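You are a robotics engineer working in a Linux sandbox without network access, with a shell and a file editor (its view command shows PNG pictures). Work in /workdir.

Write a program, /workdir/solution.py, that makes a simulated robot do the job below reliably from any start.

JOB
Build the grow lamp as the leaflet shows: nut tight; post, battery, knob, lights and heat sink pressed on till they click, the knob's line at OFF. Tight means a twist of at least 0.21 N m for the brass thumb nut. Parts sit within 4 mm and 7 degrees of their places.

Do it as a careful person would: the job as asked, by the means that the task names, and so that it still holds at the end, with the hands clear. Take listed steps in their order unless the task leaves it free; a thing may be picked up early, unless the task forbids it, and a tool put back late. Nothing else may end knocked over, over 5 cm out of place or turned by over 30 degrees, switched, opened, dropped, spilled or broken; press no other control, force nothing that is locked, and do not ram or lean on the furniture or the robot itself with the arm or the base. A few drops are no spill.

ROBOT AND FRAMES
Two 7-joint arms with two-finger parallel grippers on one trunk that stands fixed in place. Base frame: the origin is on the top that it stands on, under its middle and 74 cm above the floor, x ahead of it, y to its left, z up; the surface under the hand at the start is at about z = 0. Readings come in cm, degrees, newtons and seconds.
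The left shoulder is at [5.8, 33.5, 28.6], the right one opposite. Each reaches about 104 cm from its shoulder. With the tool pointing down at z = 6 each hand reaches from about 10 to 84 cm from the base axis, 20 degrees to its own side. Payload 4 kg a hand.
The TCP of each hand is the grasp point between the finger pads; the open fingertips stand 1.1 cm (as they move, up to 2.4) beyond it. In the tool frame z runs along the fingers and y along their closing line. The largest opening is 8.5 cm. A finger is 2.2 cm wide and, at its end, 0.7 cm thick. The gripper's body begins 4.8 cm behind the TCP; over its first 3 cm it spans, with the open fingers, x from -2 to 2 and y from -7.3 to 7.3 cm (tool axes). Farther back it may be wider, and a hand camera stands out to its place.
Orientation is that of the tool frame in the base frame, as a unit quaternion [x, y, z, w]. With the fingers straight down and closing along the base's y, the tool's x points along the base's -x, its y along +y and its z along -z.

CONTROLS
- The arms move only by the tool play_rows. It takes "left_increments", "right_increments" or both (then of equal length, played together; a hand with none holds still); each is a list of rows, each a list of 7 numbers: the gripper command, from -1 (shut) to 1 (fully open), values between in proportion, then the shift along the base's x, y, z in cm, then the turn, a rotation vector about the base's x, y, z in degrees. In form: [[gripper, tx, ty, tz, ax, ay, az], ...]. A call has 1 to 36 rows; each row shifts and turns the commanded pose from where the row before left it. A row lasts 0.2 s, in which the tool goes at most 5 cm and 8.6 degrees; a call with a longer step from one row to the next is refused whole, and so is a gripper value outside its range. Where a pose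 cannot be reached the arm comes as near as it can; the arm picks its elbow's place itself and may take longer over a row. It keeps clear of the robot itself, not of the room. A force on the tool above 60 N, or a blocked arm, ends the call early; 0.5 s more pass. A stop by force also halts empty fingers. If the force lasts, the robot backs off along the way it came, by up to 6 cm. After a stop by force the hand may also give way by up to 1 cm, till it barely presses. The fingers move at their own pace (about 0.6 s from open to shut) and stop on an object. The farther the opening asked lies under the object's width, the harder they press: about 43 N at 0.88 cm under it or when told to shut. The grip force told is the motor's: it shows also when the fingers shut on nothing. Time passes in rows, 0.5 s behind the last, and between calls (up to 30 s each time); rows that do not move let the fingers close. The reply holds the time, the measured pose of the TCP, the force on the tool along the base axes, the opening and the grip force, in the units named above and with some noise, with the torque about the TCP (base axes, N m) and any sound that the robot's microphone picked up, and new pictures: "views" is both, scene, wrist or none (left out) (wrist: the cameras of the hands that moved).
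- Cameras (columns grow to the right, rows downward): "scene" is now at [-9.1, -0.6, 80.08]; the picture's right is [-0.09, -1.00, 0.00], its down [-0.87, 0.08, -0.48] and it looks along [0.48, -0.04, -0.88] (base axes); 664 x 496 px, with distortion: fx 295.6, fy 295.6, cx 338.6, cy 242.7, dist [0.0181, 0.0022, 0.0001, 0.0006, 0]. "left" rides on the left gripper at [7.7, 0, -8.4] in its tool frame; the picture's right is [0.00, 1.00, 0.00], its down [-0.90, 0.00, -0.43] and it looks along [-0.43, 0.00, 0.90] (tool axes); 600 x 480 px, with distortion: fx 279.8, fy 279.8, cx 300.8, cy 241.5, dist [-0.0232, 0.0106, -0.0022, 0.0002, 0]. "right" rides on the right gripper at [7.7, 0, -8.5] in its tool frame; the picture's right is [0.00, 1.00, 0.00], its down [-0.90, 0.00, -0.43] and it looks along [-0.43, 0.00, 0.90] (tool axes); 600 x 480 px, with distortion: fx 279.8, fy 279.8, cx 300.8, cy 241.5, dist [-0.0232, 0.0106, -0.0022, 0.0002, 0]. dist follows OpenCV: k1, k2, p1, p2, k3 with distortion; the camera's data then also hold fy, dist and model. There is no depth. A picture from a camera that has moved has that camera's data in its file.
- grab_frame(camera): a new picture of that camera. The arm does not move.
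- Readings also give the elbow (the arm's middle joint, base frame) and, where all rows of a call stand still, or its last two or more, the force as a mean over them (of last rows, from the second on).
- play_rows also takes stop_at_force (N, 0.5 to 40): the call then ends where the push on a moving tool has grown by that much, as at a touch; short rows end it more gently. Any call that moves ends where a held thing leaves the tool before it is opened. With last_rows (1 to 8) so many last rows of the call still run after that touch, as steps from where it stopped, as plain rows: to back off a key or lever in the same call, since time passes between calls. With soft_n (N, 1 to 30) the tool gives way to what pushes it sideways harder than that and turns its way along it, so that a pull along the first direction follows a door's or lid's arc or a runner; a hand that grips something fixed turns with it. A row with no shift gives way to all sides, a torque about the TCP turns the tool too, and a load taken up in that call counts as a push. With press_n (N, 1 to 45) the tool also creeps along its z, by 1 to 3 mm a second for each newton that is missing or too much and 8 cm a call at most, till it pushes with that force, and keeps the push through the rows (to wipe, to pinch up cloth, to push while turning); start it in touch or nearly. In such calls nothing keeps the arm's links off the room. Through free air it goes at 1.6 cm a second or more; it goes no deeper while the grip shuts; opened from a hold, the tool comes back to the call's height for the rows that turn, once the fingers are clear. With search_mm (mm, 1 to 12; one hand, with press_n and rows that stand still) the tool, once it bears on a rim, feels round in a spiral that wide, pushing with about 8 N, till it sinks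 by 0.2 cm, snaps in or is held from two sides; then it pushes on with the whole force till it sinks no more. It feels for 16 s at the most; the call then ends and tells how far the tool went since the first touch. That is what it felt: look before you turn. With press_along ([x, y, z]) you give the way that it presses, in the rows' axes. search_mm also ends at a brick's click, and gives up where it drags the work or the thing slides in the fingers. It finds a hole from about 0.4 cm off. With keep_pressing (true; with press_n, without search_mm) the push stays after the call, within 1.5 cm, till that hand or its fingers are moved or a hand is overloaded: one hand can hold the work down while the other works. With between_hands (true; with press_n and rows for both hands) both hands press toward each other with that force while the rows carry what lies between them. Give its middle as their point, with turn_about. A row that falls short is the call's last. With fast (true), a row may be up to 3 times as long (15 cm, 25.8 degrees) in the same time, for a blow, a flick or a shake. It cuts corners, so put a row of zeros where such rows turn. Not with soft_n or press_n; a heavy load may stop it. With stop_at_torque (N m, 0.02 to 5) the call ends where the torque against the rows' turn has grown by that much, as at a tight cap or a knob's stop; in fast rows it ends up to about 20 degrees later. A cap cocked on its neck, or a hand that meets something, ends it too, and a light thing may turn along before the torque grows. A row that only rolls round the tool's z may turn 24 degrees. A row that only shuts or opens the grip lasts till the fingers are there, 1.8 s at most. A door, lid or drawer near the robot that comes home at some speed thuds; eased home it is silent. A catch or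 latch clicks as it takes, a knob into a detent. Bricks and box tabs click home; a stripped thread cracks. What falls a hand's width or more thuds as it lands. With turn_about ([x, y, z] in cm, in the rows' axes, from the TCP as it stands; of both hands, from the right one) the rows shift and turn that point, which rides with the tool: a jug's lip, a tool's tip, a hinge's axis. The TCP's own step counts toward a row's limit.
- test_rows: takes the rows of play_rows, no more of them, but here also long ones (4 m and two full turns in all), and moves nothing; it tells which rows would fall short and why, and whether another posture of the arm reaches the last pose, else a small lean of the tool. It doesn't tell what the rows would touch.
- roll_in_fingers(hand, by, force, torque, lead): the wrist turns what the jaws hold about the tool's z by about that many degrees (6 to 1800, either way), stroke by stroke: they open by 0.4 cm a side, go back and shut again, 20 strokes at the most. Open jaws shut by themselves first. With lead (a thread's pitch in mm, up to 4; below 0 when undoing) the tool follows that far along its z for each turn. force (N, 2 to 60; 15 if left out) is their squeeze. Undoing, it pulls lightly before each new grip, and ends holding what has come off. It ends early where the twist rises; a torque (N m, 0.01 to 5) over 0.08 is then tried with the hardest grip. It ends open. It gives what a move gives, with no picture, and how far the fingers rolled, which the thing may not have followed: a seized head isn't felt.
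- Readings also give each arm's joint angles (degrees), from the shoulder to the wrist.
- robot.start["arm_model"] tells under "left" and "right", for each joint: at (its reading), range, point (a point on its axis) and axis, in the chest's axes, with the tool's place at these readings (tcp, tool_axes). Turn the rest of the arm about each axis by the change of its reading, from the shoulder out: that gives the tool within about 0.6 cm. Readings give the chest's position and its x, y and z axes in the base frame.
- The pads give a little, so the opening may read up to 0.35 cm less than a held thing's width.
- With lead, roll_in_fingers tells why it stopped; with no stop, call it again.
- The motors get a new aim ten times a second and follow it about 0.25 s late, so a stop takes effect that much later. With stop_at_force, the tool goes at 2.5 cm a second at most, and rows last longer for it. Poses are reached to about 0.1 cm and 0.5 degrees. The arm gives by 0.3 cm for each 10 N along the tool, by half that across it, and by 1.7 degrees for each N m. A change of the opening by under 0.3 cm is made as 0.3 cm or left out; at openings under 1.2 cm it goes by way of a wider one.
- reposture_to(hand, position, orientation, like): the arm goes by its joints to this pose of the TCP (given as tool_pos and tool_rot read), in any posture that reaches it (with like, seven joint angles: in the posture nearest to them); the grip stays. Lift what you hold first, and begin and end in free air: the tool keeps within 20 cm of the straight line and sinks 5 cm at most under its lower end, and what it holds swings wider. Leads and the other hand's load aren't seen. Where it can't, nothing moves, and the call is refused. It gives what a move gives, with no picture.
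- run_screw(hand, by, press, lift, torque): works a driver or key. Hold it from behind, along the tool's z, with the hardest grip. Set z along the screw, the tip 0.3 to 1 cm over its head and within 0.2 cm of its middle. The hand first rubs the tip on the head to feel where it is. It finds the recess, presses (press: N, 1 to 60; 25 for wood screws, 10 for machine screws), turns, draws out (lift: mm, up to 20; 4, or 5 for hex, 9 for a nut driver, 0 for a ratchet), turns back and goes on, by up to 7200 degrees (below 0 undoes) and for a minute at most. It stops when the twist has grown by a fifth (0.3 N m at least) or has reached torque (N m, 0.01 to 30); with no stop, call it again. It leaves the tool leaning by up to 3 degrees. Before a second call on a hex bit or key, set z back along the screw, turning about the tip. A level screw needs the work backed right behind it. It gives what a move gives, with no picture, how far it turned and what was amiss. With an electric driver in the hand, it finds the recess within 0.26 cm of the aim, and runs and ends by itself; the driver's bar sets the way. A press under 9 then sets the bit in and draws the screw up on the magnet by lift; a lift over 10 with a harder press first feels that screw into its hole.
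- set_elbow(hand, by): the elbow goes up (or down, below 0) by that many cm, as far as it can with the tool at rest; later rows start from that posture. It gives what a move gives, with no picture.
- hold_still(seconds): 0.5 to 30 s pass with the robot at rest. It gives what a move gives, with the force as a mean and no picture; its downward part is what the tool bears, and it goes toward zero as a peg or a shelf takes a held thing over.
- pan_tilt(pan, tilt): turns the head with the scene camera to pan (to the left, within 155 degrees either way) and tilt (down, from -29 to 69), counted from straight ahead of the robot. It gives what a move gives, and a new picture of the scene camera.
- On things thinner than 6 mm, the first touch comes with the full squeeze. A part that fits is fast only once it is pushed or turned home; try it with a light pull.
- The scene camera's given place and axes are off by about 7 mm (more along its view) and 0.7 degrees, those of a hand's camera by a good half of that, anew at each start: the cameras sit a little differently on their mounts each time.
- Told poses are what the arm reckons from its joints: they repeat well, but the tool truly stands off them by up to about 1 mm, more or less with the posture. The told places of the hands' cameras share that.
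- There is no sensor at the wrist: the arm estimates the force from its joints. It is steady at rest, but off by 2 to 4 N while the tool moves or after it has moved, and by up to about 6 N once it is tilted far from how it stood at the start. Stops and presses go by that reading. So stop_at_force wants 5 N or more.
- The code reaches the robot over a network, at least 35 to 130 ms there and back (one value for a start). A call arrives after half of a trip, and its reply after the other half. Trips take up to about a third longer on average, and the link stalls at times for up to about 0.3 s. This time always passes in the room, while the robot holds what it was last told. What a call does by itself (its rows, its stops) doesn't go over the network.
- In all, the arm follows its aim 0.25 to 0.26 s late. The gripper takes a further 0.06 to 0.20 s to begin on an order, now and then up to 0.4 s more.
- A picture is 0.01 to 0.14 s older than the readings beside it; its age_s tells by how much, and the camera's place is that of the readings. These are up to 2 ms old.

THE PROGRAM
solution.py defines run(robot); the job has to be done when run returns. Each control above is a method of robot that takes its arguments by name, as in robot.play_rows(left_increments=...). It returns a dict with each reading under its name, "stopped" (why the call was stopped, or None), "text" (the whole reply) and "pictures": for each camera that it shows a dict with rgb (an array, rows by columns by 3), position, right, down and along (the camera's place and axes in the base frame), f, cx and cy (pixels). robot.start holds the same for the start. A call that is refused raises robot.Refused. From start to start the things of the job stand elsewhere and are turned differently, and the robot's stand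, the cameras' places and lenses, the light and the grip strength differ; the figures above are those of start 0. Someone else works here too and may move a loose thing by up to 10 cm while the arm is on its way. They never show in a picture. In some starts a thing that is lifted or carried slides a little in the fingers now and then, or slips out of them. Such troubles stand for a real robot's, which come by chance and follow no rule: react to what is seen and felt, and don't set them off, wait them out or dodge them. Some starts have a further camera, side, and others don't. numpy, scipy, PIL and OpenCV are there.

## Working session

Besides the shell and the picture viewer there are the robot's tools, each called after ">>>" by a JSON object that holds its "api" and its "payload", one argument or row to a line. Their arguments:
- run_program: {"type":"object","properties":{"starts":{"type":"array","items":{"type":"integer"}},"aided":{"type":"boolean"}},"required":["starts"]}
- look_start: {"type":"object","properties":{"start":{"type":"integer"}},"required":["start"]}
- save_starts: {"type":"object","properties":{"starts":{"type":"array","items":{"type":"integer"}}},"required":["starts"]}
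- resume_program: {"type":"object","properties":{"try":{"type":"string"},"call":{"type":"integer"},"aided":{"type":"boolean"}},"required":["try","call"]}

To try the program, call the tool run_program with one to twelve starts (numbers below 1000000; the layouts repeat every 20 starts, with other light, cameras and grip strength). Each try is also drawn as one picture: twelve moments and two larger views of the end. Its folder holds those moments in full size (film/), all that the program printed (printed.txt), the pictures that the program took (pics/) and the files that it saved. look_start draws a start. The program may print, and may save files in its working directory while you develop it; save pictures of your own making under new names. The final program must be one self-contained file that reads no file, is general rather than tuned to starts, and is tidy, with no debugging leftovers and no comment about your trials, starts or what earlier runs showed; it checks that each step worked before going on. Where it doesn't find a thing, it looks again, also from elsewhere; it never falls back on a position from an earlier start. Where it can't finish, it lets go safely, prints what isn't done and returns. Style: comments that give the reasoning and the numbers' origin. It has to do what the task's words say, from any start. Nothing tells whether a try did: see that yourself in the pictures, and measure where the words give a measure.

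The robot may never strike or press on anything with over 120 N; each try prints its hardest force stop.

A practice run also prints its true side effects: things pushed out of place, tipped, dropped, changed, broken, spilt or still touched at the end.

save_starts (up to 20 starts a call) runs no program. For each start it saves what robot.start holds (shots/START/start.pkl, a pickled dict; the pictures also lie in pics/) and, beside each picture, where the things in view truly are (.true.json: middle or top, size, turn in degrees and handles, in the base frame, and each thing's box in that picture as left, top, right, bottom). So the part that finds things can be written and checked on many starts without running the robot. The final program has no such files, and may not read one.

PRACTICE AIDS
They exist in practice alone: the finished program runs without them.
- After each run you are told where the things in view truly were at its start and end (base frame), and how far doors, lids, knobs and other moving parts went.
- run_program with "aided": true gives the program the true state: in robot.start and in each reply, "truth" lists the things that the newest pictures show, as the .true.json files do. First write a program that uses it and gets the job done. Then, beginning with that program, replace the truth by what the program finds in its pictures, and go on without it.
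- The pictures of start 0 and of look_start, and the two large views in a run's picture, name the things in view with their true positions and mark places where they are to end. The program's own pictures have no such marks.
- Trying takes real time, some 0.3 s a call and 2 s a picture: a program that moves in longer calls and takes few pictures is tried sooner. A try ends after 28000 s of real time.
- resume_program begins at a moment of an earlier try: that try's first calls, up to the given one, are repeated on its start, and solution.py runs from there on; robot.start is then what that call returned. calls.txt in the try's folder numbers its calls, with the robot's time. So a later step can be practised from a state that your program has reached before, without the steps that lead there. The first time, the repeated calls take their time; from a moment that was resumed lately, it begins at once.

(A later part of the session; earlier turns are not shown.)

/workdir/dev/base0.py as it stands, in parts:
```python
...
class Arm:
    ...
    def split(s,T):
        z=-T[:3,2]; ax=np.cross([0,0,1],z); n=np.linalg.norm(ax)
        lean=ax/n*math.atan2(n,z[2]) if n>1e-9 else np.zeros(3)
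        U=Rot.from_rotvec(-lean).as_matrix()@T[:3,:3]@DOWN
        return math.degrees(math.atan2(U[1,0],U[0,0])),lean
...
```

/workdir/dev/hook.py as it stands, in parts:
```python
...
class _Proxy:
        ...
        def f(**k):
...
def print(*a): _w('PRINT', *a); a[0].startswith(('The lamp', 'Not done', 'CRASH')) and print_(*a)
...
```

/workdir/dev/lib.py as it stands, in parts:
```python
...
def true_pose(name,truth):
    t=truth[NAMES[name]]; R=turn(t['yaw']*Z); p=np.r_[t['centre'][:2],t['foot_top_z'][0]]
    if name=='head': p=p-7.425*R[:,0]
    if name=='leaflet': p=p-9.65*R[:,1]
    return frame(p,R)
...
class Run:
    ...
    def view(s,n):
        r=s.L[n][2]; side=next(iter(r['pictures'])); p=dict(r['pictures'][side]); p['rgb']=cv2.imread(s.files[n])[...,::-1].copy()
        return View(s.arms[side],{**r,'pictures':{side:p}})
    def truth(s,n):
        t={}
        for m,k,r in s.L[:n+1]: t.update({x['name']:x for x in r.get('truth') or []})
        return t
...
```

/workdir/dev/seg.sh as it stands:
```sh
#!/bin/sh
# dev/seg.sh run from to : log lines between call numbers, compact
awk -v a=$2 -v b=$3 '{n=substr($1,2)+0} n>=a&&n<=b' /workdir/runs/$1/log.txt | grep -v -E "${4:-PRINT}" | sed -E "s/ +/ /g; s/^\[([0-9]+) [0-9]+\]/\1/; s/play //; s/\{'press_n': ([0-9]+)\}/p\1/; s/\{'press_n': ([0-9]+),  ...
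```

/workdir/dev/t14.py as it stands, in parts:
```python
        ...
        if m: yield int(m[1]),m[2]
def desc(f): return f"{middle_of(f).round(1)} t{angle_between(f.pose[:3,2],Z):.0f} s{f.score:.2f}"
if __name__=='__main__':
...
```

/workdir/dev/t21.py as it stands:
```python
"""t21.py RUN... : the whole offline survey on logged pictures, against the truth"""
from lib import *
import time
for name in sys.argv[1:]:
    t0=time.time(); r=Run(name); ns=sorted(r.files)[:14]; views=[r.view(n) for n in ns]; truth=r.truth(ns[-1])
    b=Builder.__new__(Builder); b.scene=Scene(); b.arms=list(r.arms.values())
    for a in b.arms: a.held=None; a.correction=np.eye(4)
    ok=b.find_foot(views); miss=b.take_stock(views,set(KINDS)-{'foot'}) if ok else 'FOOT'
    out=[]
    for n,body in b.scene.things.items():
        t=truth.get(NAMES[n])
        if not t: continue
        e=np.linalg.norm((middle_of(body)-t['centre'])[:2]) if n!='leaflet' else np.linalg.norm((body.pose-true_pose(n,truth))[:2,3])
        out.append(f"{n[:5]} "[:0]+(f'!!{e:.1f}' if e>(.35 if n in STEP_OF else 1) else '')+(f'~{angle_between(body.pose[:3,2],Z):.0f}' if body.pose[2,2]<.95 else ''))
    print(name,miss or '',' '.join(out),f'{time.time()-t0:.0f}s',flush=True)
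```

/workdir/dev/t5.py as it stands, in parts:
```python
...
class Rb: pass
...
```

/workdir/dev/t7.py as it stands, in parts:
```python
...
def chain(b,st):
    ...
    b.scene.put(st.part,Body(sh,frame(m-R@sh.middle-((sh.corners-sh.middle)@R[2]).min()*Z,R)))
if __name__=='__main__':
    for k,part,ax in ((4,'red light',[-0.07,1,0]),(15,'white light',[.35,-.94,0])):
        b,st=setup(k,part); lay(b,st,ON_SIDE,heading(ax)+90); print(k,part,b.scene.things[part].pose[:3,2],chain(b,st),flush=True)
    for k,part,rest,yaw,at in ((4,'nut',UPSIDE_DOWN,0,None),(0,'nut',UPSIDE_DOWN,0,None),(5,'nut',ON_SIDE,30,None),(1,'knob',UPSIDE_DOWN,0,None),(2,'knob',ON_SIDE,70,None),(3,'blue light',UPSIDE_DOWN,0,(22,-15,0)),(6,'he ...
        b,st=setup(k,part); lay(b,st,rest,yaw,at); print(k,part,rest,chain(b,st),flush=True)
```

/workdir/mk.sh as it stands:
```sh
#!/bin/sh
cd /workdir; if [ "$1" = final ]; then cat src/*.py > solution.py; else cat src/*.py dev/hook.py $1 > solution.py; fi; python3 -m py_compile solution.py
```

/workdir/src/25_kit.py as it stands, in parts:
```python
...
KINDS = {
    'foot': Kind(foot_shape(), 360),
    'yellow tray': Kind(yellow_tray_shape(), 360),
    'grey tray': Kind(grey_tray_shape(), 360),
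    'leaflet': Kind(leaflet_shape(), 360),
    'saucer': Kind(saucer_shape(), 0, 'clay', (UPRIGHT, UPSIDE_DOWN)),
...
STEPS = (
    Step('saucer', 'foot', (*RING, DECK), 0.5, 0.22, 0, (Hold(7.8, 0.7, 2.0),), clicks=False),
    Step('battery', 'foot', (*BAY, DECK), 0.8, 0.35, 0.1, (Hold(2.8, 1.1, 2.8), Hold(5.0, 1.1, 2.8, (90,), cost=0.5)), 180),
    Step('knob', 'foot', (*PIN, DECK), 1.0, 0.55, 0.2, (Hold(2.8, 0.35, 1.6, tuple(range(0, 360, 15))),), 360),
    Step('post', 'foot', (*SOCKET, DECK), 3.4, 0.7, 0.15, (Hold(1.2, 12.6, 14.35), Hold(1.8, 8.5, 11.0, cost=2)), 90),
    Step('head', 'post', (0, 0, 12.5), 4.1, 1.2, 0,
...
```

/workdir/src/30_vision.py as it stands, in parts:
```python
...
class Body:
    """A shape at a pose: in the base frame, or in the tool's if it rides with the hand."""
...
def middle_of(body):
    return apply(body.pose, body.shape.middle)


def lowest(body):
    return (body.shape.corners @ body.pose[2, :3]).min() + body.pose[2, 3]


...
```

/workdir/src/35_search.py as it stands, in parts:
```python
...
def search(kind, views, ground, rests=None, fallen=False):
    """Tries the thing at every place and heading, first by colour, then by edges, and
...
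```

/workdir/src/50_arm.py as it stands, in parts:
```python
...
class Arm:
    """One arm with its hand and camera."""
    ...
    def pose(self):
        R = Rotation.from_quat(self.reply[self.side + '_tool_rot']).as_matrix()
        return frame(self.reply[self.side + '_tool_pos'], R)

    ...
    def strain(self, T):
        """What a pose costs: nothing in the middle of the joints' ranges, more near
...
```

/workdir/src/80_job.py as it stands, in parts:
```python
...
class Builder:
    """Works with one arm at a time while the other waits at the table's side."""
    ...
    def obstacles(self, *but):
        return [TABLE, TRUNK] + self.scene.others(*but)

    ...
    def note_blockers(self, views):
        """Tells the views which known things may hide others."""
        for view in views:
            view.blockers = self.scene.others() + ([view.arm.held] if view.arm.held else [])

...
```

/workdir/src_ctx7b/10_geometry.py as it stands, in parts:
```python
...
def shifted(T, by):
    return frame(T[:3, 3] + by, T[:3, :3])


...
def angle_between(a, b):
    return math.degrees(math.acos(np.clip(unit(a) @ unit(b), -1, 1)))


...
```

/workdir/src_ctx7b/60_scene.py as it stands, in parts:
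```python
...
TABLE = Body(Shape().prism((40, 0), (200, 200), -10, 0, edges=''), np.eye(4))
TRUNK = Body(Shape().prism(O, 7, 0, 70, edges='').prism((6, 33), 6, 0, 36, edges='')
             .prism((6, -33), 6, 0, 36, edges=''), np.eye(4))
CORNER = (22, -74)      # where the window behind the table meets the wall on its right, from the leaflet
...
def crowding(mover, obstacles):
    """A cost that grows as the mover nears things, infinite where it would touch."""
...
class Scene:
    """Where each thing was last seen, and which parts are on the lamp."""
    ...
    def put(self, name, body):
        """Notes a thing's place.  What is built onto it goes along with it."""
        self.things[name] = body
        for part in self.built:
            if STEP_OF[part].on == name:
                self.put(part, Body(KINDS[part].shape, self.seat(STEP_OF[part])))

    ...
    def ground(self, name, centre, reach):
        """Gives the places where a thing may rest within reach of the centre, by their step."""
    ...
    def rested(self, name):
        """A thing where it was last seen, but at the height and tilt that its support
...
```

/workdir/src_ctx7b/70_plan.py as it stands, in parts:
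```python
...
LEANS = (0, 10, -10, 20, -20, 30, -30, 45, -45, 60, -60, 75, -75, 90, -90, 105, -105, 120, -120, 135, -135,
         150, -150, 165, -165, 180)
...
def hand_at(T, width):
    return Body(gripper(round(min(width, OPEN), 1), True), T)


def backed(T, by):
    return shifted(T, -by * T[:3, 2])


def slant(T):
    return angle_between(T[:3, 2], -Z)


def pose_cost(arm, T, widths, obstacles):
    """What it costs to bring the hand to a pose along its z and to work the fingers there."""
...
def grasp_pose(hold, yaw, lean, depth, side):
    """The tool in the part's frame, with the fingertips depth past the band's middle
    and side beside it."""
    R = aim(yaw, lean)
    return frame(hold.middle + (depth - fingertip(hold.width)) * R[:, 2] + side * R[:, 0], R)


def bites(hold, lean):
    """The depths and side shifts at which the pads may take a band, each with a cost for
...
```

```bash
cd /workdir/dev; cat > t24.py <<'E'
"""t24.py RUN n part : replays search and planning of a fallen part"""
from t7 import *
def case(run,n,name,count=3,verbose=True):
    R=Run(run); tr=R.truth(n); rb=Rb(); rb.start=R.L[0][2]; b=Builder.__new__(Builder); b.arms=[Arm(rb,s) for s in ('right','left')]; b.scene=sc=Scene(); b.failed=[]; b.parked=set(); b.detours=0
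    for k in NAMES:
        if NAMES[k] in tr and k!=name: sc.things[k]=Body(KINDS[k].shape,true_pose(k,tr))
    for kn in (sc,*b.arms): kn.corner=sc.things['leaflet'].pose[:2,3]+CORNER
    for st in STEPS:
        if st.part==name: break
        sc.built.append(st.part)
    t=tr[NAMES[name]]; views=[R.view(k) for k in sorted(k for k in R.files if k<=n)[-count:]]; b.note_blockers(views)
    key=f'/tmp/case_{run}_{n}.pkl'
    if verbose or not os.path.exists(key):
        F=search(KINDS[name],views,sc.ground(name,np.array(t['centre'])+[3,2,0],22),None,True); pickle.dump(F[0].pose if F else None,open(key,'wb'))
        print(run,name,'T',t['centre'],t['tilt'],'|',' ; '.join(f"{middle_of(f).round(1)} t{angle_between(f.pose[:3,2],Z):.0f} s{f.score:.2f}" for f in F[:3]))
    T=pickle.load(open(key,'rb'))
    if T is not None: sc.put(name,Body(KINDS[name].shape,T)); sc.put(name,sc.rested(name))
    return b,st,views
CASES=[('021_start34',289,'blue light',14),('021_start35',81,'battery',3),('021_start37',282,'red light',3),('021_start39',181,'post',3),('021_start31',189,'spacer',3)]
if __name__=='__main__':
    for c in [CASES[int(i)] for i in sys.argv[2:]] or CASES:
        b,st,views=case(*c,verbose=sys.argv[1]=='s'); print('   ',chain(b,st) if c[2] in b.scene.things else None,flush=True)
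E
../dev/seg.sh 021_start31 178 215 'follow|held|PRINT' 200 | grep -v '^[0-9]* [rl] ' | head; python3 t24.py s
```

```text
189 INJECTED again spacer [34.53 4.29 18.85]
189 !! SETBACK in route it slipped out of the fingers
196 search spacer 3 [34.31 1.35 2.21] y-68.9 t90.1 s0.24 | [28.99 2.3 2.28] y-135.7 t90.0 s0.22 T[36.3 12.7 1.1] y-63 t90
021_start34 blue light T [31.2, -42.1, 1.6] 60 | [ 31.1 -42.1   1.6] t59 s0.75 ; [ 30.9 -41.9   1.3] t0 s0.56 ; [ 30.8 -42.4   1.4] t59 s0.52
    l sl29>30 c3.8 d0.75 s0.0 to[32.  2.  1.] 6s | r sl0>0 c0.8 d0.53 s0.0 to[28. -7. 16.] 1s
021_start35 battery T [27.7, 3.2, 2.1] 83 | [27.7  3.3  2.1] t83 s0.80 ; [27.6  3.1  1.6] t90 s0.49 ; [27.6  3.1  1.6] t90 s0.49
    no grip reaches it
021_start37 red light T [26.8, -11.5, 1.1] 180 | [ 26.7 -11.6   1. ] t156 s0.44 ; [ 26.8 -11.5   1.1] t180 s0.28
    no grip reaches it
021_start39 post T [35.5, 11.9, 8.3] 0 | [44.4 34.   1.4] t88 s0.39 ; [44.1 -7.6  3.1] t110 s0.35 ; [43.9 35.7  3.7] t68 s0.34
    no grip reaches it
021_start31 spacer T [36.3, 12.7, 1.1] 90 | 
    None
```

```bash
cd /workdir/dev; cat > t25.py <<'E'
from t24 import *
import collections,lib
def why(b,st):
    part=b.scene.things[st.part]; obs=b.obstacles(st.part); names={id(v):k for k,v in b.scene.things.items()}; names[id(TABLE)]='table'; names[id(TRUNK)]='trunk'
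    print(part.pose[:3,:3].T, lowest(part)); C=collections.defaultdict(collections.Counter)
    for hold,lean in itertools.product(st.holds,LEANS):
      for yaw in hold.yaws[:2]:
        for depth,side,cost in bites(hold,lean):
          g=grasp_pose(hold,yaw,lean,depth,side)
          for spin in st.spins:
            T=part.pose@spin@g
            if slant(T)>62: continue
            for arm in b.arms:
                if lowest(hand_at(T,hold.width))<=lowest(part)+.06: r='low'
                elif crowding(hand_at(g,hold.width+.7),[Body(part.shape,np.eye(4))])==np.inf: r='self'
                elif max(arm.strain(T),arm.strain(backed(T,4)),arm.strain(shifted(T,5*Z)))==np.inf: r='strain'
                else:
                    hit=[names[id(o)] for o in obs if any(crowding(hand_at(T,w),[o])==np.inf for w in (hold.width,hold.width+.9))]
                    c=pose_cost(arm,T,(hold.width,hold.width+.9),obs)
                    r='+'.join(hit) or ('way' if c==np.inf else f'ok{c+cost:.0f}')
                C[(hold.width,lean,arm.side[0])][r]+=1
    for k,c in C.items(): print(k,dict(c))
if __name__=='__main__':
    b,st,v=case(*CASES[int(sys.argv[1])],verbose=False); why(b,st)
E
python3 t25.py 1; python3 t25.py 2 | grep -v "'l'" | head -30; python3 t25.py 0 | grep "'r'"
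```

```text
[[-0.36 -0.9  -0.26]
 [-0.1  -0.24  0.97]
 [-0.93  0.38 -0.  ]] 0.0
(5.0, 30, 'r') {'low': 20, 'strain': 18}
(5.0, 30, 'l') {'low': 20, 'strain': 18}
(5.0, -30, 'r') {'low': 38}
(5.0, -30, 'l') {'low': 38}
(5.0, 45, 'r') {'low': 18, 'strain': 19}
(5.0, 45, 'l') {'low': 18, 'trunk': 19}
(5.0, -45, 'r') {'low': 18, 'trunk': 19}
(5.0, -45, 'l') {'low': 18, 'strain': 19}
(5.0, 60, 'r') {'low': 10, 'strain': 22}
(5.0, 60, 'l') {'low': 10, 'trunk': 22}
(5.0, -60, 'r') {'low': 10, 'trunk': 22}
(5.0, -60, 'l') {'low': 10, 'trunk': 22}
(5.0, 75, 'r') {'strain': 4}
(5.0, 75, 'l') {'way': 4}
(5.0, -75, 'r') {'way': 4}
(5.0, -75, 'l') {'way': 4}
(5.0, 90, 'r') {'ok2': 2}
(5.0, 90, 'l') {'ok1': 2}
(5.0, -90, 'r') {'ok2': 2}
(5.0, -90, 'l') {'ok1': 2}
(5.0, 105, 'r') {'ok2': 4}
(5.0, 105, 'l') {'ok2': 4}
(5.0, -105, 'r') {'strain': 4}
(5.0, -105, 'l') {'ok2': 4}
(5.0, 120, 'r') {'low': 10, 'ok4': 10, 'ok3': 12}
(5.0, 120, 'l') {'low': 10, 'ok4': 10, 'ok3': 12}
(5.0, -120, 'r') {'low': 10, 'strain': 22}
(5.0, -120, 'l') {'low': 10, 'ok4': 16, 'ok3': 4, 'ok5': 2}
(5.0, 135, 'r') {'low': 18, 'foot': 11, 'ok5': 8}
(5.0, 135, 'l') {'low': 18, 'foot': 11, 'ok5': 8}
(5.0, -135, 'r') {'low': 18, 'strain': 19}
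(5.0, -135, 'l') {'low': 18, 'strain': 19}
(5.0, 150, 'r') {'low': 38}
(5.0, 150, 'l') {'low': 38}
(5.0, -150, 'r') {'low': 20, 'strain': 18}
(5.0, -150, 'l') {'low': 20, 'strain': 18}
[[ 0.95 -0.05  0.3 ]
 [ 0.03 -0.96 -0.26]
 [ 0.3   0.26 -0.92]] -0.5316916639964573
(2.6, 105, 'r') {'low': 28}
(2.6, -105, 'r') {'low': 28}
(2.6, 120, 'r') {'low': 269, 'strain': 19}
(2.6, -120, 'r') {'low': 269, 'table+head+spacer+post+nut+grey tray': 12, 'table+saucer+head+post+nut+grey tray': 3, 'table+grey tray': 2, 'table+foot+head+spacer+post+nut+grey tray': 1, 'table+saucer+head': 1}
(2.6, 135, 'r') {'low': 439, 'strain': 54}
(2.6, -135, 'r') {'low': 439, 'table+head+grey tray': 38, 'table+grey tray': 9, 'table+head': 4, 'head+grey tray': 3}
(2.6, 150, 'r') {'low': 618, 'strain': 198}
(2.6, -150, 'r') {'low': 639, 'table+head+grey tray': 39, 'table+grey tray': 56, 'table+head': 23, 'strain': 21, 'head+grey tray': 19, 'grey tray': 14, 'table+trunk+head+grey tray': 2, 'head': 1, 'table+trunk+head': 1, 'table+trunk+grey tray': 1}
(2.6, 165, 'r') {'low': 100, 'strain': 44}
(2.6, -165, 'r') {'low': 100, 'table+grey tray': 8, 'strain': 33, 'grey tray': 3}
(2.6, 180, 'r') {'low': 72, 'strain': 72}
(2.6, 0, 'r') {'low': 134, 'strain': 10}
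(2.6, 10, 'r') {'low': 66, 'strain': 12}
(2.6, -10, 'r') {'low': 66, 'strain': 12}
(2.6, 20, 'r') {'low': 66, 'strain': 12}
(2.6, -20, 'r') {'low': 66, 'strain': 12}
(2.6, 30, 'r') {'low': 271, 'strain': 101, 'grey tray': 2}
(2.6, -30, 'r') {'low': 271, 'strain': 101, 'grey tray': 2}
(2.6, 45, 'r') {'low': 206, 'strain': 96, 'grey tray': 8, 'ok3': 7, 'ok4': 2}
(2.6, -45, 'r') {'low': 206, 'strain': 96, 'grey tray': 8, 'ok3': 3, 'ok4': 6}
(2.6, 60, 'r') {'low': 120, 'strain': 36, 'ok1': 27, 'ok2': 22, 'grey tray': 4, 'ok3': 7}
(2.6, -60, 'r') {'low': 120, 'strain': 49, 'ok1': 6, 'ok2': 26, 'grey tray': 4, 'ok3': 11}
(2.6, 75, 'r') {'low': 26, 'ok1': 6, 'ok2': 4}
(2.6, -75, 'r') {'low': 26, 'strain': 7, 'ok2': 3}
(2.6, 90, 'r') {'low': 10, 'ok2': 2, 'grey tray': 2}
(2.6, -90, 'r') {'low': 10, 'strain': 4}
(2.6, 105, 'r') {'low': 16, 'ok3': 4}
(2.6, -105, 'r') {'low': 16, 'strain': 4}
(2.6, 120, 'r') {'low': 24}
(2.6, -120, 'r') {'strain': 16, 'low': 8}
```

```bash
cd /workdir; grep -H -E "thud|leaves the tool|left the|slipped" runs/01[3-9]*/log.txt | grep -v PRINT | cut -c1-230 | head -20; echo; for d in runs/02[01]*; do python3 - $d <<'E'
import sys,re
L=open(sys.argv[1]+'/log.txt').read().split('\n')
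for i,l in enumerate(L):
    if 'SETBACK' in l and 'slipped' in l and not any('INJECTED' in m for m in L[i-3:i]): print(sys.argv[1],*[m[:200] for m in L[i-3:i+2]],sep='\n   ')
E
done; cat /tmp/a.txt | cut -c1-100
```

```text
runs/015_start1/log.txt:[286 625]     play r {'press_n': 12, 'search_mm': 3} the right tool went since the first touch: [0.46, -0.29, -0.06] | stopped in row 7 (right hand): the held thing left the tool; the commanded pose is now 
runs/015_start1/log.txt:[287 627] !! SETBACK in insert it slipped out of the fingers
runs/015_start4/log.txt:[184 445]     play r {} stopped in row 9 (right hand): the held thing left the tool; the commanded pose is now the measured one [15.08, 19.27, 9.04] F [-0.1, -0.3, -1.8] w 0.0
runs/015_start4/log.txt:[185 446] !! SETBACK in route it slipped out of the fingers
runs/018_start4/log.txt:[166 410]     play r {} stopped in row 9 (right hand): the held thing left the tool; the commanded pose is now the measured one [20.93, 17.06, 11.89] F [-0.9, -0.4, -2.0] w 0.0
runs/018_start4/log.txt:[167 411] !! SETBACK in route it slipped out of the fingers

021_start36                 49s
021_start30                 45s
021_start31                 51s
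```

```bash
cd /workdir; pkill -f t21.py; cat /tmp/a.txt | cut -c1-100; ./mk.sh; grep -c INJECTED solution.py
```

```text
021_start36                 49s
021_start30                 45s
021_start31                 51s
021_start32                 54s
0
```

>>> {"api": "run_program", "payload": {
  "starts": [36,24,44,1093,1003,1018,1025,1076,47,49],
  "aided": true
}}

```text
start 36: the program ran to its end; ended at 875 s after 303 calls; force stops 0; side effects: none; picture: runs/027_start36/film.png
truly, at the start (base frame, cm): lamp foot middle [28.1, -10.5, 2.3], turned -21.0 degrees; clay saucer middle [37.0, 26.5, 1.4], turned -90.0 degrees; white lamp head middle [37.5, -35.9, 1.4], turned -90.0 degrees; black spacer middle [22.0, 28.0, 0.8], turned -90.0 degrees; green battery middle [22.0, 15.0, 1.8], turned -90.0 degrees; timer knob middle [28.2, 27.5, 1.3], turned -90.0 degrees; square lamp post middle [32.0, 16.5, 8.7], turned -90.0 degrees; brass thumb nut middle [22.0, 22.0, 1.1], turned -90.0 degrees; red plug-in light middle [21.5, -29.5, 1.5], turned -90.0 degrees; blue plug-in light middle [21.5, -36.0, 1.5], turned -90.0 degrees; white plug-in light middle [23.9, -43.6, 1.5], turned -95.0 degrees; black heat sink middle [29.2, -36.0, 1.6], turned -90.0 degrees; grow lamp leaflet middle [55.5, -7.0, 13.3], turned -90.0 degrees; yellow lamp tray middle [30.0, 22.0, 1.7], turned -90.0 degrees; grey lamp tray middle [30.0, -36.0, 0.7], turned -90.0 degrees
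truly, at the end (base frame, cm): lamp foot middle [28.2, -10.6, 2.3], turned -21.0 degrees; clay saucer middle [30.3, -9.2, 2.2], turned -143.0 degrees; white lamp head middle [28.1, -7.9, 14.7], turned -22.0 degrees; black spacer middle [21.2, -5.1, 16.1], turned -173.0 degrees; green battery middle [19.7, -11.8, 2.6], turned 159.0 degrees; timer knob middle [34.6, -17.6, 2.1], turned -22.0 degrees; square lamp post middle [21.2, -5.2, 9.5], turned -111.0 degrees; brass thumb nut middle [21.2, -5.2, 17.2], turned 10.0 degrees; black heat sink middle [30.4, -8.9, 16.3], turned -22.0 degrees; tube plug middle [49.3, -67.0, 0.7], turned 90.0 degrees; tube plug middle [49.3, -68.9, 0.7], turned 90.0 degrees; blue towel middle [21.9, 47.0, 2.0], its own corners [[20.0, 47.3, 0.1], [13.5, 42.8, 1.2], [30.0, 41.6, 1.5], [36.3, 43.4, 0.1]], 21% lying open; tube plug middle [49.3, -70.8, 0.7], turned 90.0 degrees; tube plug middle [49.3, -72.7, 0.7], turned 90.0 degrees; drip tube middle [21.5, -67.0, 0.2]; tube plug middle [49.3, -74.6, 0.7], turned 90.0 degrees
The lamp is built.

start 24: the program ran to its end; ended at 940 s after 316 calls; force stops 0; side effects: none; picture: runs/027_start24/film.png
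truly, at the start (base frame, cm): lamp foot middle [24.9, 0.5, 2.3], turned 9.0 degrees; clay saucer middle [37.0, 31.5, 1.4], turned -90.0 degrees; white lamp head middle [37.5, -30.9, 1.4], turned -90.0 degrees; black spacer middle [22.0, 33.0, 0.8], turned -90.0 degrees; green battery middle [22.0, 20.0, 1.8], turned -90.0 degrees; timer knob middle [28.2, 32.5, 1.3], turned -90.0 degrees; square lamp post middle [32.0, 21.5, 8.7], turned -90.0 degrees; brass thumb nut middle [22.0, 27.0, 1.1], turned -90.0 degrees; red plug-in light middle [23.8, -15.3, 1.3], turned 1.0 degrees; blue plug-in light middle [21.5, -31.0, 1.5], turned -90.0 degrees; white plug-in light middle [18.9, -36.8, 1.5], turned -160.0 degrees; black heat sink middle [29.5, -34.6, 1.6], turned 96.0 degrees; grow lamp leaflet middle [55.5, -2.0, 13.3], turned -90.0 degrees; yellow lamp tray middle [30.0, 27.0, 1.7], turned -90.0 degrees; blue towel middle [21.9, 52.0, 2.0], its own corners [[20.0, 52.3, 0.1], [13.5, 47.8, 1.2], [30.0, 46.6, 1.5], [36.3, 48.4, 0.1]], 21% lying open; grey lamp tray middle [30.0, -31.0, 0.7], turned -90.0 degrees
truly, at the end (base frame, cm): lamp foot middle [25.0, 0.6, 2.3], turned 9.0 degrees; clay saucer middle [26.2, 2.8, 2.2], turned 114.0 degrees; white lamp head middle [23.5, 2.8, 14.7], turned 9.0 degrees; black spacer middle [16.2, 1.8, 16.1], turned 158.0 degrees; green battery middle [18.3, -4.8, 2.6], turned -171.0 degrees; timer knob middle [34.1, -2.2, 2.1], turned 10.0 degrees; square lamp post middle [16.2, 1.7, 9.5], turned -81.0 degrees; brass thumb nut middle [16.2, 1.7, 17.2], turned 160.0 degrees; black heat sink middle [26.1, 3.2, 16.3], turned -172.0 degrees; tube plug middle [49.3, -62.0, 0.7], turned 90.0 degrees; tube plug middle [49.3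, -63.9, 0.7], turned 90.0 degrees; tube plug middle [49.3, -65.8, 0.7], turned 90.0 degrees; blue towel middle [21.9, 52.0, 2.0], its own corners [[20.0, 52.3, 0.1], [13.5, 47.8, 1.2], [30.0, 46.6, 1.5], [36.3, 48.4, 0.1]], 21% lying open; tube plug middle [49.3, -67.7, 0.7], turned 90.0 degrees; tube plug middle [49.3, -69.6, 0.7], turned 90.0 degrees; drip tube middle [21.5, -62.0, 0.2]
The lamp is built.

start 44: the program ran to its end; ended at 712 s after 328 calls; force stops 4, the hardest at 63 N; side effects: none; picture: runs/027_start44/film.png
truly, at the start (base frame, cm): lamp foot middle [24.9, 0.5, 2.3], turned 9.0 degrees; clay saucer middle [37.0, 31.5, 1.4], turned -90.0 degrees; white lamp head middle [37.5, -30.9, 1.4], turned -90.0 degrees; black spacer middle [22.0, 33.0, 0.8], turned -90.0 degrees; green battery middle [22.0, 20.0, 1.8], turned -90.0 degrees; timer knob middle [28.2, 32.5, 1.3], turned -90.0 degrees; square lamp post middle [32.0, 21.5, 8.7], turned -90.0 degrees; brass thumb nut middle [22.0, 27.0, 1.1], turned -90.0 degrees; red plug-in light middle [23.8, -15.3, 1.3], turned 1.0 degrees; blue plug-in light middle [21.5, -31.0, 1.5], turned -90.0 degrees; white plug-in light middle [18.9, -36.8, 1.5], turned -160.0 degrees; black heat sink middle [29.5, -34.6, 1.6], turned 96.0 degrees; grow lamp leaflet middle [55.5, -2.0, 13.3], turned -90.0 degrees; yellow lamp tray middle [30.0, 27.0, 1.7], turned -90.0 degrees; grey lamp tray middle [30.0, -31.0, 0.7], turned -90.0 degrees; blue towel middle [21.9, 52.0, 2.0], its own corners [[20.0, 52.3, 0.1], [13.5, 47.8, 1.2], [30.0, 46.6, 1.5], [36.3, 48.4, 0.1]], 21% lying open
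truly, at the end (base frame, cm): lamp foot middle [25.0, 0.4, 2.3], turned 9.0 degrees; clay saucer middle [26.1, 2.6, 2.2], turned 174.0 degrees; white lamp head middle [37.5, -30.9, 1.4], turned -90.0 degrees; black spacer middle [22.0, 33.0, 0.8], turned -90.0 degrees; green battery middle [18.2, -4.9, 2.6], turned -171.0 degrees; timer knob middle [28.2, 32.5, 1.3], turned -90.0 degrees; square lamp post middle [32.0, 21.5, 8.7], turned -90.0 degrees; brass thumb nut middle [22.0, 27.0, 1.1], turned -90.0 degrees; red plug-in light middle [23.8, -15.3, 1.3], turned 1.0 degrees; blue plug-in light middle [21.5, -31.0, 1.5], turned -90.0 degrees; white plug-in light middle [18.9, -36.8, 1.5], turned -160.0 degrees; black heat sink middle [29.5, -34.6, 1.6], turned 96.0 degrees; tube plug middle [49.3, -62.0, 0.7], turned 90.0 degrees; tube plug middle [49.3, -63.9, 0.7], turned 90.0 degrees; tube plug middle [49.3, -65.8, 0.7], turned 90.0 degrees; blue towel middle [21.9, 52.0, 2.0], its own corners [[20.0, 52.3, 0.1], [13.5, 47.8, 1.2], [30.0, 46.6, 1.5], [36.3, 48.4, 0.1]], 21% lying open
Not done: battery, knob, post, head, spacer, nut, red light, blue light, white light, heat sink

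start 1093: the program ran to its end; ended at 805 s after 276 calls; force stops 0; side effects: none; picture: runs/027_start1093/film.png
truly, at the start (base frame, cm): lamp foot middle [30.1, -8.1, 2.3], turned 169.0 degrees; clay saucer middle [37.0, 26.5, 1.4], turned -90.0 degrees; white lamp head middle [37.5, -35.9, 1.4], turned -90.0 degrees; black spacer middle [22.0, 28.0, 0.8], turned -90.0 degrees; green battery middle [22.0, 15.0, 1.8], turned -90.0 degrees; timer knob middle [28.2, 27.5, 1.3], turned -90.0 degrees; square lamp post middle [32.0, 16.5, 8.7], turned -90.0 degrees; brass thumb nut middle [22.0, 22.0, 1.1], turned -90.0 degrees; red plug-in light middle [21.5, -29.5, 1.5], turned -90.0 degrees; blue plug-in light middle [21.5, -36.0, 1.5], turned -90.0 degrees; black heat sink middle [29.2, -36.0, 1.6], turned -90.0 degrees; grow lamp leaflet middle [56.1, -12.6, 13.3], turned -90.0 degrees; yellow lamp tray middle [30.0, 22.0, 1.7], turned -90.0 degrees; grey lamp tray middle [30.0, -36.0, 0.7], turned -90.0 degrees
truly, at the end (base frame, cm): lamp foot middle [30.0, -8.2, 2.3], turned 168.0 degrees; clay saucer middle [28.2, -9.9, 2.2], turned -86.0 degrees; white lamp head middle [30.6, -10.8, 14.7], turned 168.0 degrees; green battery middle [38.2, -5.6, 2.6], turned 168.0 degrees; timer knob middle [22.5, -2.4, 2.1], turned 169.0 degrees; square lamp post middle [37.8, -12.3, 9.5], turned 78.0 degrees; brass thumb nut middle [37.8, -12.3, 17.2], turned -72.0 degrees; black heat sink middle [28.0, -10.2, 16.3], turned -12.0 degrees; tube plug middle [49.3, -67.0, 0.7], turned 90.0 degrees; tube plug middle [49.3, -68.9, 0.7], turned 90.0 degrees; blue towel middle [21.9, 47.0, 2.0], its own corners [[20.0, 47.3, 0.1], [13.5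, 42.8, 1.2], [30.0, 41.6, 1.5], [36.3, 43.4, 0.1]], 21% lying open; tube plug middle [49.3, -70.8, 0.7], turned 90.0 degrees; tube plug middle [49.3, -72.7, 0.7], turned 90.0 degrees; drip tube middle [21.5, -67.0, 0.2]; tube plug middle [49.3, -74.6, 0.7], turned 90.0 degrees; drip tube middle [21.5, -68.9, 0.2]
The lamp is built.

start 1003: the program ran to its end; ended at 855 s after 290 calls; force stops 0; side effects: none; picture: runs/027_start1003/film.png
truly, at the start (base frame, cm): lamp foot middle [28.3, -4.9, 2.3], turned 166.0 degrees; clay saucer middle [37.0, 31.5, 1.4], turned -90.0 degrees; white lamp head middle [37.5, -30.9, 1.4], turned -90.0 degrees; black spacer middle [22.0, 33.0, 0.8], turned -90.0 degrees; green battery middle [22.0, 20.0, 1.8], turned -90.0 degrees; timer knob middle [28.2, 32.5, 1.3], turned -90.0 degrees; square lamp post middle [32.0, 21.5, 8.7], turned -90.0 degrees; brass thumb nut middle [22.0, 27.0, 1.1], turned -90.0 degrees; red plug-in light middle [23.6, -20.5, 1.5], turned 33.0 degrees; blue plug-in light middle [21.5, -31.0, 1.5], turned -90.0 degrees; white plug-in light middle [21.9, -42.3, 1.5], turned 86.0 degrees; black heat sink middle [29.2, -31.0, 1.6], turned -90.0 degrees; grow lamp leaflet middle [55.5, -2.0, 13.3], turned -90.0 degrees; yellow lamp tray middle [30.0, 27.0, 1.7], turned -90.0 degrees; grey lamp tray middle [30.0, -31.0, 0.7], turned -90.0 degrees; blue towel middle [21.9, 52.0, 2.0], its own corners [[20.0, 52.3, 0.1], [13.4, 47.8, 1.2], [30.0, 46.6, 1.5], [36.3, 48.4, 0.1]], 21% lying open
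truly, at the end (base frame, cm): lamp foot middle [28.3, -4.9, 2.3], turned 166.0 degrees; clay saucer middle [26.4, -6.4, 2.2], turned -147.0 degrees; white lamp head middle [28.8, -7.5, 14.7], turned 166.0 degrees; green battery middle [36.6, -2.5, 2.6], turned 166.0 degrees; timer knob middle [21.0, 1.2, 2.1], turned 167.0 degrees; brass thumb nut middle [36.0, -9.3, 17.2], turned -112.0 degrees; red plug-in light middle [30.0, -7.8, 15.2], turned 108.0 degrees; black heat sink middle [26.3, -6.9, 16.3], turned 167.0 degrees; tube plug middle [49.3, -62.0, 0.7], turned 90.0 degrees; tube plug middle [49.3, -63.9, 0.7], turned 90.0 degrees; tube plug middle [49.3, -65.8, 0.7], turned 90.0 degrees; blue towel middle [21.9, 52.0, 2.0], its own corners [[20.0, 52.3, 0.1], [13.4, 47.8, 1.2], [30.0, 46.6, 1.5], [36.3, 48.4, 0.1]], 21% lying open; tube plug middle [49.3, -67.7, 0.7], turned 90.0 degrees; tube plug middle [49.3, -69.6, 0.7], turned 90.0 degrees; drip tube middle [21.5, -62.0, 0.2]; tube plug middle [49.3, -71.5, 0.7], turned 90.0 degrees
The lamp is built.

start 1018: the program ran to its end; ended at 828 s after 287 calls; force stops 0; side effects: none; picture: runs/027_start1018/film.png
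truly, at the start (base frame, cm): lamp foot middle [27.0, -1.7, 2.3], turned -179.0 degrees; clay saucer middle [35.6, 32.9, 1.4], turned -90.0 degrees; white lamp head middle [36.7, -29.6, 1.4], turned -88.0 degrees; black spacer middle [20.6, 34.5, 0.8], turned -90.0 degrees; green battery middle [20.5, 21.5, 1.8], turned -90.0 degrees; timer knob middle [26.8, 33.9, 1.3], turned -90.0 degrees; square lamp post middle [30.5, 22.9, 8.7], turned -90.0 degrees; brass thumb nut middle [20.6, 28.5, 1.1], turned -90.0 degrees; red plug-in light middle [25.5, -20.6, 1.5], turned -59.0 degrees; blue plug-in light middle [22.9, -31.5, 1.5], turned -171.0 degrees; white plug-in light middle [18.1, -41.6, 1.5], turned 150.0 degrees; black heat sink middle [28.4, -30.0, 1.6], turned -88.0 degrees; grow lamp leaflet middle [55.5, -2.0, 13.3], turned -90.0 degrees; yellow lamp tray middle [28.6, 28.4, 1.7], turned -90.0 degrees; grey lamp tray middle [29.2, -30.0, 0.7], turned -88.0 degrees; blue towel middle [21.9, 52.0, 2.0], its own corners [[20.0, 52.3, 0.1], [13.4, 47.8, 1.2], [30.0, 46.6, 1.5], [36.3, 48.4, 0.1]], 21% lying open
truly, at the end (base frame, cm): lamp foot middle [27.0, -1.6, 2.3], turned -179.0 degrees; clay saucer middle [25.5, -3.7, 2.2], turned -121.0 degrees; white lamp head middle [28.1, -4.1, 14.7], turned -179.0 degrees; black spacer middle [35.6, -4.0, 16.1], turned -45.0 degrees; green battery middle [34.4, 2.7, 2.6], turned -179.0 degrees; timer knob middle [18.4, 2.4, 2.1], turned -179.0 degrees; square lamp post middle [35.5, -4.0, 9.5], turned -89.0 degrees; brass thumb nut middle [35.5, -4.0, 17.2], turned -148.0 degrees; white plug-in light middle [21.7, -4.2, 15.2], turned -179.0 degrees; black heat sink middle [25.5, -4.1, 16.3], turned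 -180.0 degrees; tube plug middle [49.3, -62.0, 0.7], turned 90.0 degrees; tube plug middle [49.3, -63.9, 0.7], turned 90.0 degrees; tube plug middle [49.3, -65.8, 0.7], turned 90.0 degrees; blue towel middle [21.9, 52.0, 2.0], its own corners [[20.0, 52.3, 0.1], [13.4, 47.8, 1.2], [30.0, 46.6, 1.5], [36.3, 48.4, 0.1]], 21% lying open; tube plug middle [49.3, -67.7, 0.7], turned 90.0 degrees; tube plug middle [49.3, -69.6, 0.7], turned 90.0 degrees
The lamp is built.

start 1025: the program ran to its end; ended at 981 s after 338 calls; force stops 0; side effects: none; picture: runs/027_start1025/film.png
truly, at the start (base frame, cm): lamp foot middle [30.3, 3.2, 2.3], turned -79.0 degrees; clay saucer middle [41.2, 37.0, 1.4], turned -91.0 degrees; white lamp head middle [42.5, -25.9, 1.4], turned -90.0 degrees; black spacer middle [26.2, 38.7, 0.8], turned -91.0 degrees; green battery middle [26.1, 25.7, 1.8], turned -91.0 degrees; timer knob middle [32.4, 38.1, 1.3], turned -91.0 degrees; square lamp post middle [36.1, 27.1, 8.7], turned -91.0 degrees; brass thumb nut middle [26.2, 32.7, 1.1], turned -91.0 degrees; red plug-in light middle [28.2, -15.2, 1.5], turned -155.0 degrees; blue plug-in light middle [26.5, -26.0, 1.5], turned -90.0 degrees; white plug-in light middle [32.6, -36.8, 1.5], turned 115.0 degrees; black heat sink middle [34.2, -26.0, 1.6], turned -90.0 degrees; grow lamp leaflet middle [60.5, 3.0, 13.3], turned -90.0 degrees; yellow lamp tray middle [34.2, 32.6, 1.7], turned -91.0 degrees; blue towel middle [26.9, 57.0, 2.0], its own corners [[25.0, 57.3, 0.1], [18.5, 52.8, 1.2], [35.0, 51.6, 1.5], [41.3, 53.4, 0.1]], 21% lying open; grey lamp tray middle [35.0, -26.0, 0.7], turned -90.0 degrees
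truly, at the end (base frame, cm): lamp foot middle [30.4, 3.2, 2.3], turned -79.0 degrees; clay saucer middle [32.6, 2.1, 2.2], turned -94.0 degrees; white lamp head middle [32.5, 4.7, 14.7], turned -79.0 degrees; black spacer middle [31.2, 12.1, 16.1], turned -66.0 degrees; green battery middle [24.8, 9.7, 2.6], turned -79.0 degrees; timer knob middle [27.9, -6.0, 2.1], turned -79.0 degrees; square lamp post middle [31.2, 12.0, 9.5], turned 101.0 degrees; brass thumb nut middle [31.2, 12.0, 17.2], turned 41.0 degrees; black heat sink middle [33.0, 2.2, 16.3], turned -80.0 degrees; blue towel middle [26.9, 57.0, 2.0], its own corners [[25.0, 57.3, 0.1], [18.5, 52.8, 1.2], [35.0, 51.6, 1.5], [41.3, 53.4, 0.1]], 21% lying open; drip tube middle [26.5, -57.0, 0.2]; drip tube middle [26.5, -58.9, 0.2]; drip tube middle [26.5, -60.8, 0.2]; drip tube middle [26.5, -62.7, 0.2]; drip tube middle [26.5, -64.6, 0.2]; drip tube middle [26.5, -66.5, 0.2]
The lamp is built.

start 1076: the program ran to its end; ended at 949 s after 317 calls; force stops 0; side effects: none; picture: runs/027_start1076/film.png
truly, at the start (base frame, cm): lamp foot middle [28.1, -10.5, 2.3], turned -21.0 degrees; clay saucer middle [37.0, 26.5, 1.4], turned -90.0 degrees; white lamp head middle [37.5, -35.9, 1.4], turned -90.0 degrees; green battery middle [22.0, 15.0, 1.8], turned -90.0 degrees; timer knob middle [28.2, 27.5, 1.3], turned -90.0 degrees; square lamp post middle [32.0, 16.5, 8.7], turned -90.0 degrees; black heat sink middle [29.2, -36.0, 1.6], turned -90.0 degrees; grow lamp leaflet middle [55.5, -7.0, 13.3], turned -90.0 degrees; yellow lamp tray middle [30.0, 22.0, 1.7], turned -90.0 degrees; grey lamp tray middle [30.0, -36.0, 0.7], turned -90.0 degrees; tube plug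 middle [49.3, -67.0, 0.7], turned 90.0 degrees; tube plug middle [49.3, -68.9, 0.7], turned 90.0 degrees
truly, at the end (base frame, cm): lamp foot middle [28.1, -10.5, 2.3], turned -21.0 degrees; clay saucer middle [30.2, -9.1, 2.2], turned -97.0 degrees; white lamp head middle [28.0, -7.8, 14.7], turned -22.0 degrees; black spacer middle [21.1, -4.9, 16.1], turned -173.0 degrees; green battery middle [19.6, -11.6, 2.6], turned -21.0 degrees; timer knob middle [34.5, -17.5, 2.1], turned -22.0 degrees; square lamp post middle [21.1, -5.0, 9.5], turned -111.0 degrees; brass thumb nut middle [21.1, -5.0, 17.2], turned -64.0 degrees; black heat sink middle [30.4, -8.7, 16.3], turned -21.0 degrees; tube plug middle [49.3, -67.0, 0.7], turned 90.0 degrees; tube plug middle [49.3, -68.9, 0.7], turned 90.0 degrees; blue towel middle [21.9, 47.0, 2.0], its own corners [[20.0, 47.3, 0.1], [13.5, 42.8, 1.2], [30.0, 41.6, 1.5], [36.3, 43.4, 0.1]], 21% lying open; tube plug middle [49.3, -70.8, 0.7], turned 90.0 degrees; tube plug middle [49.3, -72.7, 0.7], turned 90.0 degrees; drip tube middle [21.5, -67.0, 0.2]; tube plug middle [49.3, -74.6, 0.7], turned 90.0 degrees
The lamp is built.

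start 47: the program ran to its end; ended at 828 s after 288 calls; force stops 0; side effects: none; picture: runs/027_start47/film.png
truly, at the start (base frame, cm): lamp foot middle [26.4, -3.1, 2.3], turned -134.0 degrees; clay saucer middle [35.1, 31.0, 1.4], turned -84.0 degrees; white lamp head middle [37.5, -30.9, 1.4], turned -90.0 degrees; black spacer middle [20.0, 31.0, 0.8], turned -84.0 degrees; green battery middle [21.3, 18.1, 1.8], turned -84.0 degrees; timer knob middle [26.3, 31.1, 1.3], turned -84.0 degrees; square lamp post middle [31.1, 20.6, 8.7], turned -84.0 degrees; brass thumb nut middle [20.6, 25.0, 1.1], turned -84.0 degrees; red plug-in light middle [23.4, -21.5, 1.5], turned -156.0 degrees; blue plug-in light middle [21.5, -31.0, 1.5], turned -90.0 degrees; white plug-in light middle [18.0, -37.4, 1.5], turned -55.0 degrees; black heat sink middle [29.2, -31.0, 1.6], turned -90.0 degrees; grow lamp leaflet middle [56.3, -0.7, 13.3], turned -92.0 degrees; yellow lamp tray middle [28.6, 25.8, 1.7], turned -84.0 degrees; grey lamp tray middle [30.0, -31.0, 0.7], turned -90.0 degrees
truly, at the end (base frame, cm): lamp foot middle [26.4, -3.1, 2.3], turned -134.0 degrees; clay saucer middle [26.8, -5.6, 2.2], turned 160.0 degrees; white lamp head middle [28.9, -4.0, 14.7], turned -134.0 degrees; black spacer middle [34.2, 1.3, 16.1], turned -144.0 degrees; green battery middle [28.6, 5.2, 2.6], turned -134.0 degrees; timer knob middle [17.5, -6.4, 2.1], turned -134.0 degrees; square lamp post middle [34.1, 1.3, 9.5], turned -44.0 degrees; brass thumb nut middle [34.1, 1.3, 17.2], turned -97.0 degrees; black heat sink middle [27.1, -5.9, 16.3], turned -134.0 degrees; tube plug middle [49.3, -62.0, 0.7], turned 90.0 degrees; tube plug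 middle [49.3, -63.9, 0.7], turned 90.0 degrees; tube plug middle [49.3, -65.8, 0.7], turned 90.0 degrees; blue towel middle [21.9, 52.0, 2.0], its own corners [[20.0, 52.3, 0.1], [13.4, 47.8, 1.2], [30.0, 46.6, 1.5], [36.3, 48.4, 0.1]], 21% lying open; tube plug middle [49.3, -67.7, 0.7], turned 90.0 degrees; tube plug middle [49.3, -69.6, 0.7], turned 90.0 degrees; drip tube middle [21.5, -62.0, 0.2]
The lamp is built.

start 49: the program ran to its end; ended at 822 s after 284 calls; force stops 0; side effects: none; picture: runs/027_start49/film.png
truly, at the start (base frame, cm): lamp foot middle [27.7, -2.5, 2.3], turned -122.0 degrees; clay saucer middle [35.9, 30.6, 1.4], turned -90.0 degrees; white lamp head middle [37.5, -30.9, 1.4], turned -90.0 degrees; black spacer middle [20.9, 32.1, 0.8], turned -90.0 degrees; green battery middle [21.0, 19.1, 1.8], turned -90.0 degrees; timer knob middle [27.1, 31.6, 1.3], turned -90.0 degrees; square lamp post middle [31.0, 20.6, 8.7], turned -90.0 degrees; brass thumb nut middle [20.9, 26.1, 1.1], turned -90.0 degrees; red plug-in light middle [21.5, -24.5, 1.5], turned -90.0 degrees; blue plug-in light middle [21.5, -31.0, 1.5], turned -90.0 degrees; white plug-in light middle [23.3, -42.2, 1.5], turned 106.0 degrees; black heat sink middle [29.2, -31.0, 1.6], turned -90.0 degrees; grow lamp leaflet middle [55.5, -2.0, 13.3], turned -90.0 degrees; yellow lamp tray middle [28.9, 26.1, 1.7], turned -90.0 degrees; grey lamp tray middle [30.0, -31.0, 0.7], turned -90.0 degrees; blue towel middle [21.9, 52.0, 2.0], its own corners [[20.0, 52.3, 0.1], [13.4, 47.8, 1.2], [30.0, 46.6, 1.5], [36.3, 48.4, 0.1]], 21% lying open
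truly, at the end (base frame, cm): lamp foot middle [27.8, -2.5, 2.3], turned -122.0 degrees; clay saucer middle [28.6, -4.9, 2.2], turned 134.0 degrees; white lamp head middle [30.4, -2.9, 14.7], turned -123.0 degrees; black spacer middle [34.5, 3.4, 16.1], turned -139.0 degrees; green battery middle [28.2, 6.0, 2.6], turned -122.0 degrees; timer knob middle [19.7, -7.5, 2.1], turned -122.0 degrees; square lamp post middle [34.4, 3.3, 9.5], turned -32.0 degrees; brass thumb nut middle [34.4, 3.3, 17.2], turned -133.0 degrees; black heat sink middle [29.0, -5.1, 16.3], turned -123.0 degrees; tube plug middle [49.3, -62.0, 0.7], turned 90.0 degrees; tube plug middle [49.3, -63.9, 0.7], turned 90.0 degrees; tube plug middle [49.3, -65.8, 0.7], turned 90.0 degrees; blue towel middle [21.9, 52.0, 2.0], its own corners [[20.0, 52.3, 0.1], [13.4, 47.8, 1.2], [30.0, 46.6, 1.5], [36.3, 48.4, 0.1]], 21% lying open; tube plug middle [49.3, -67.7, 0.7], turned 90.0 degrees; tube plug middle [49.3, -69.6, 0.7], turned 90.0 degrees; drip tube middle [21.5, -62.0, 0.2]
The lamp is built.
```

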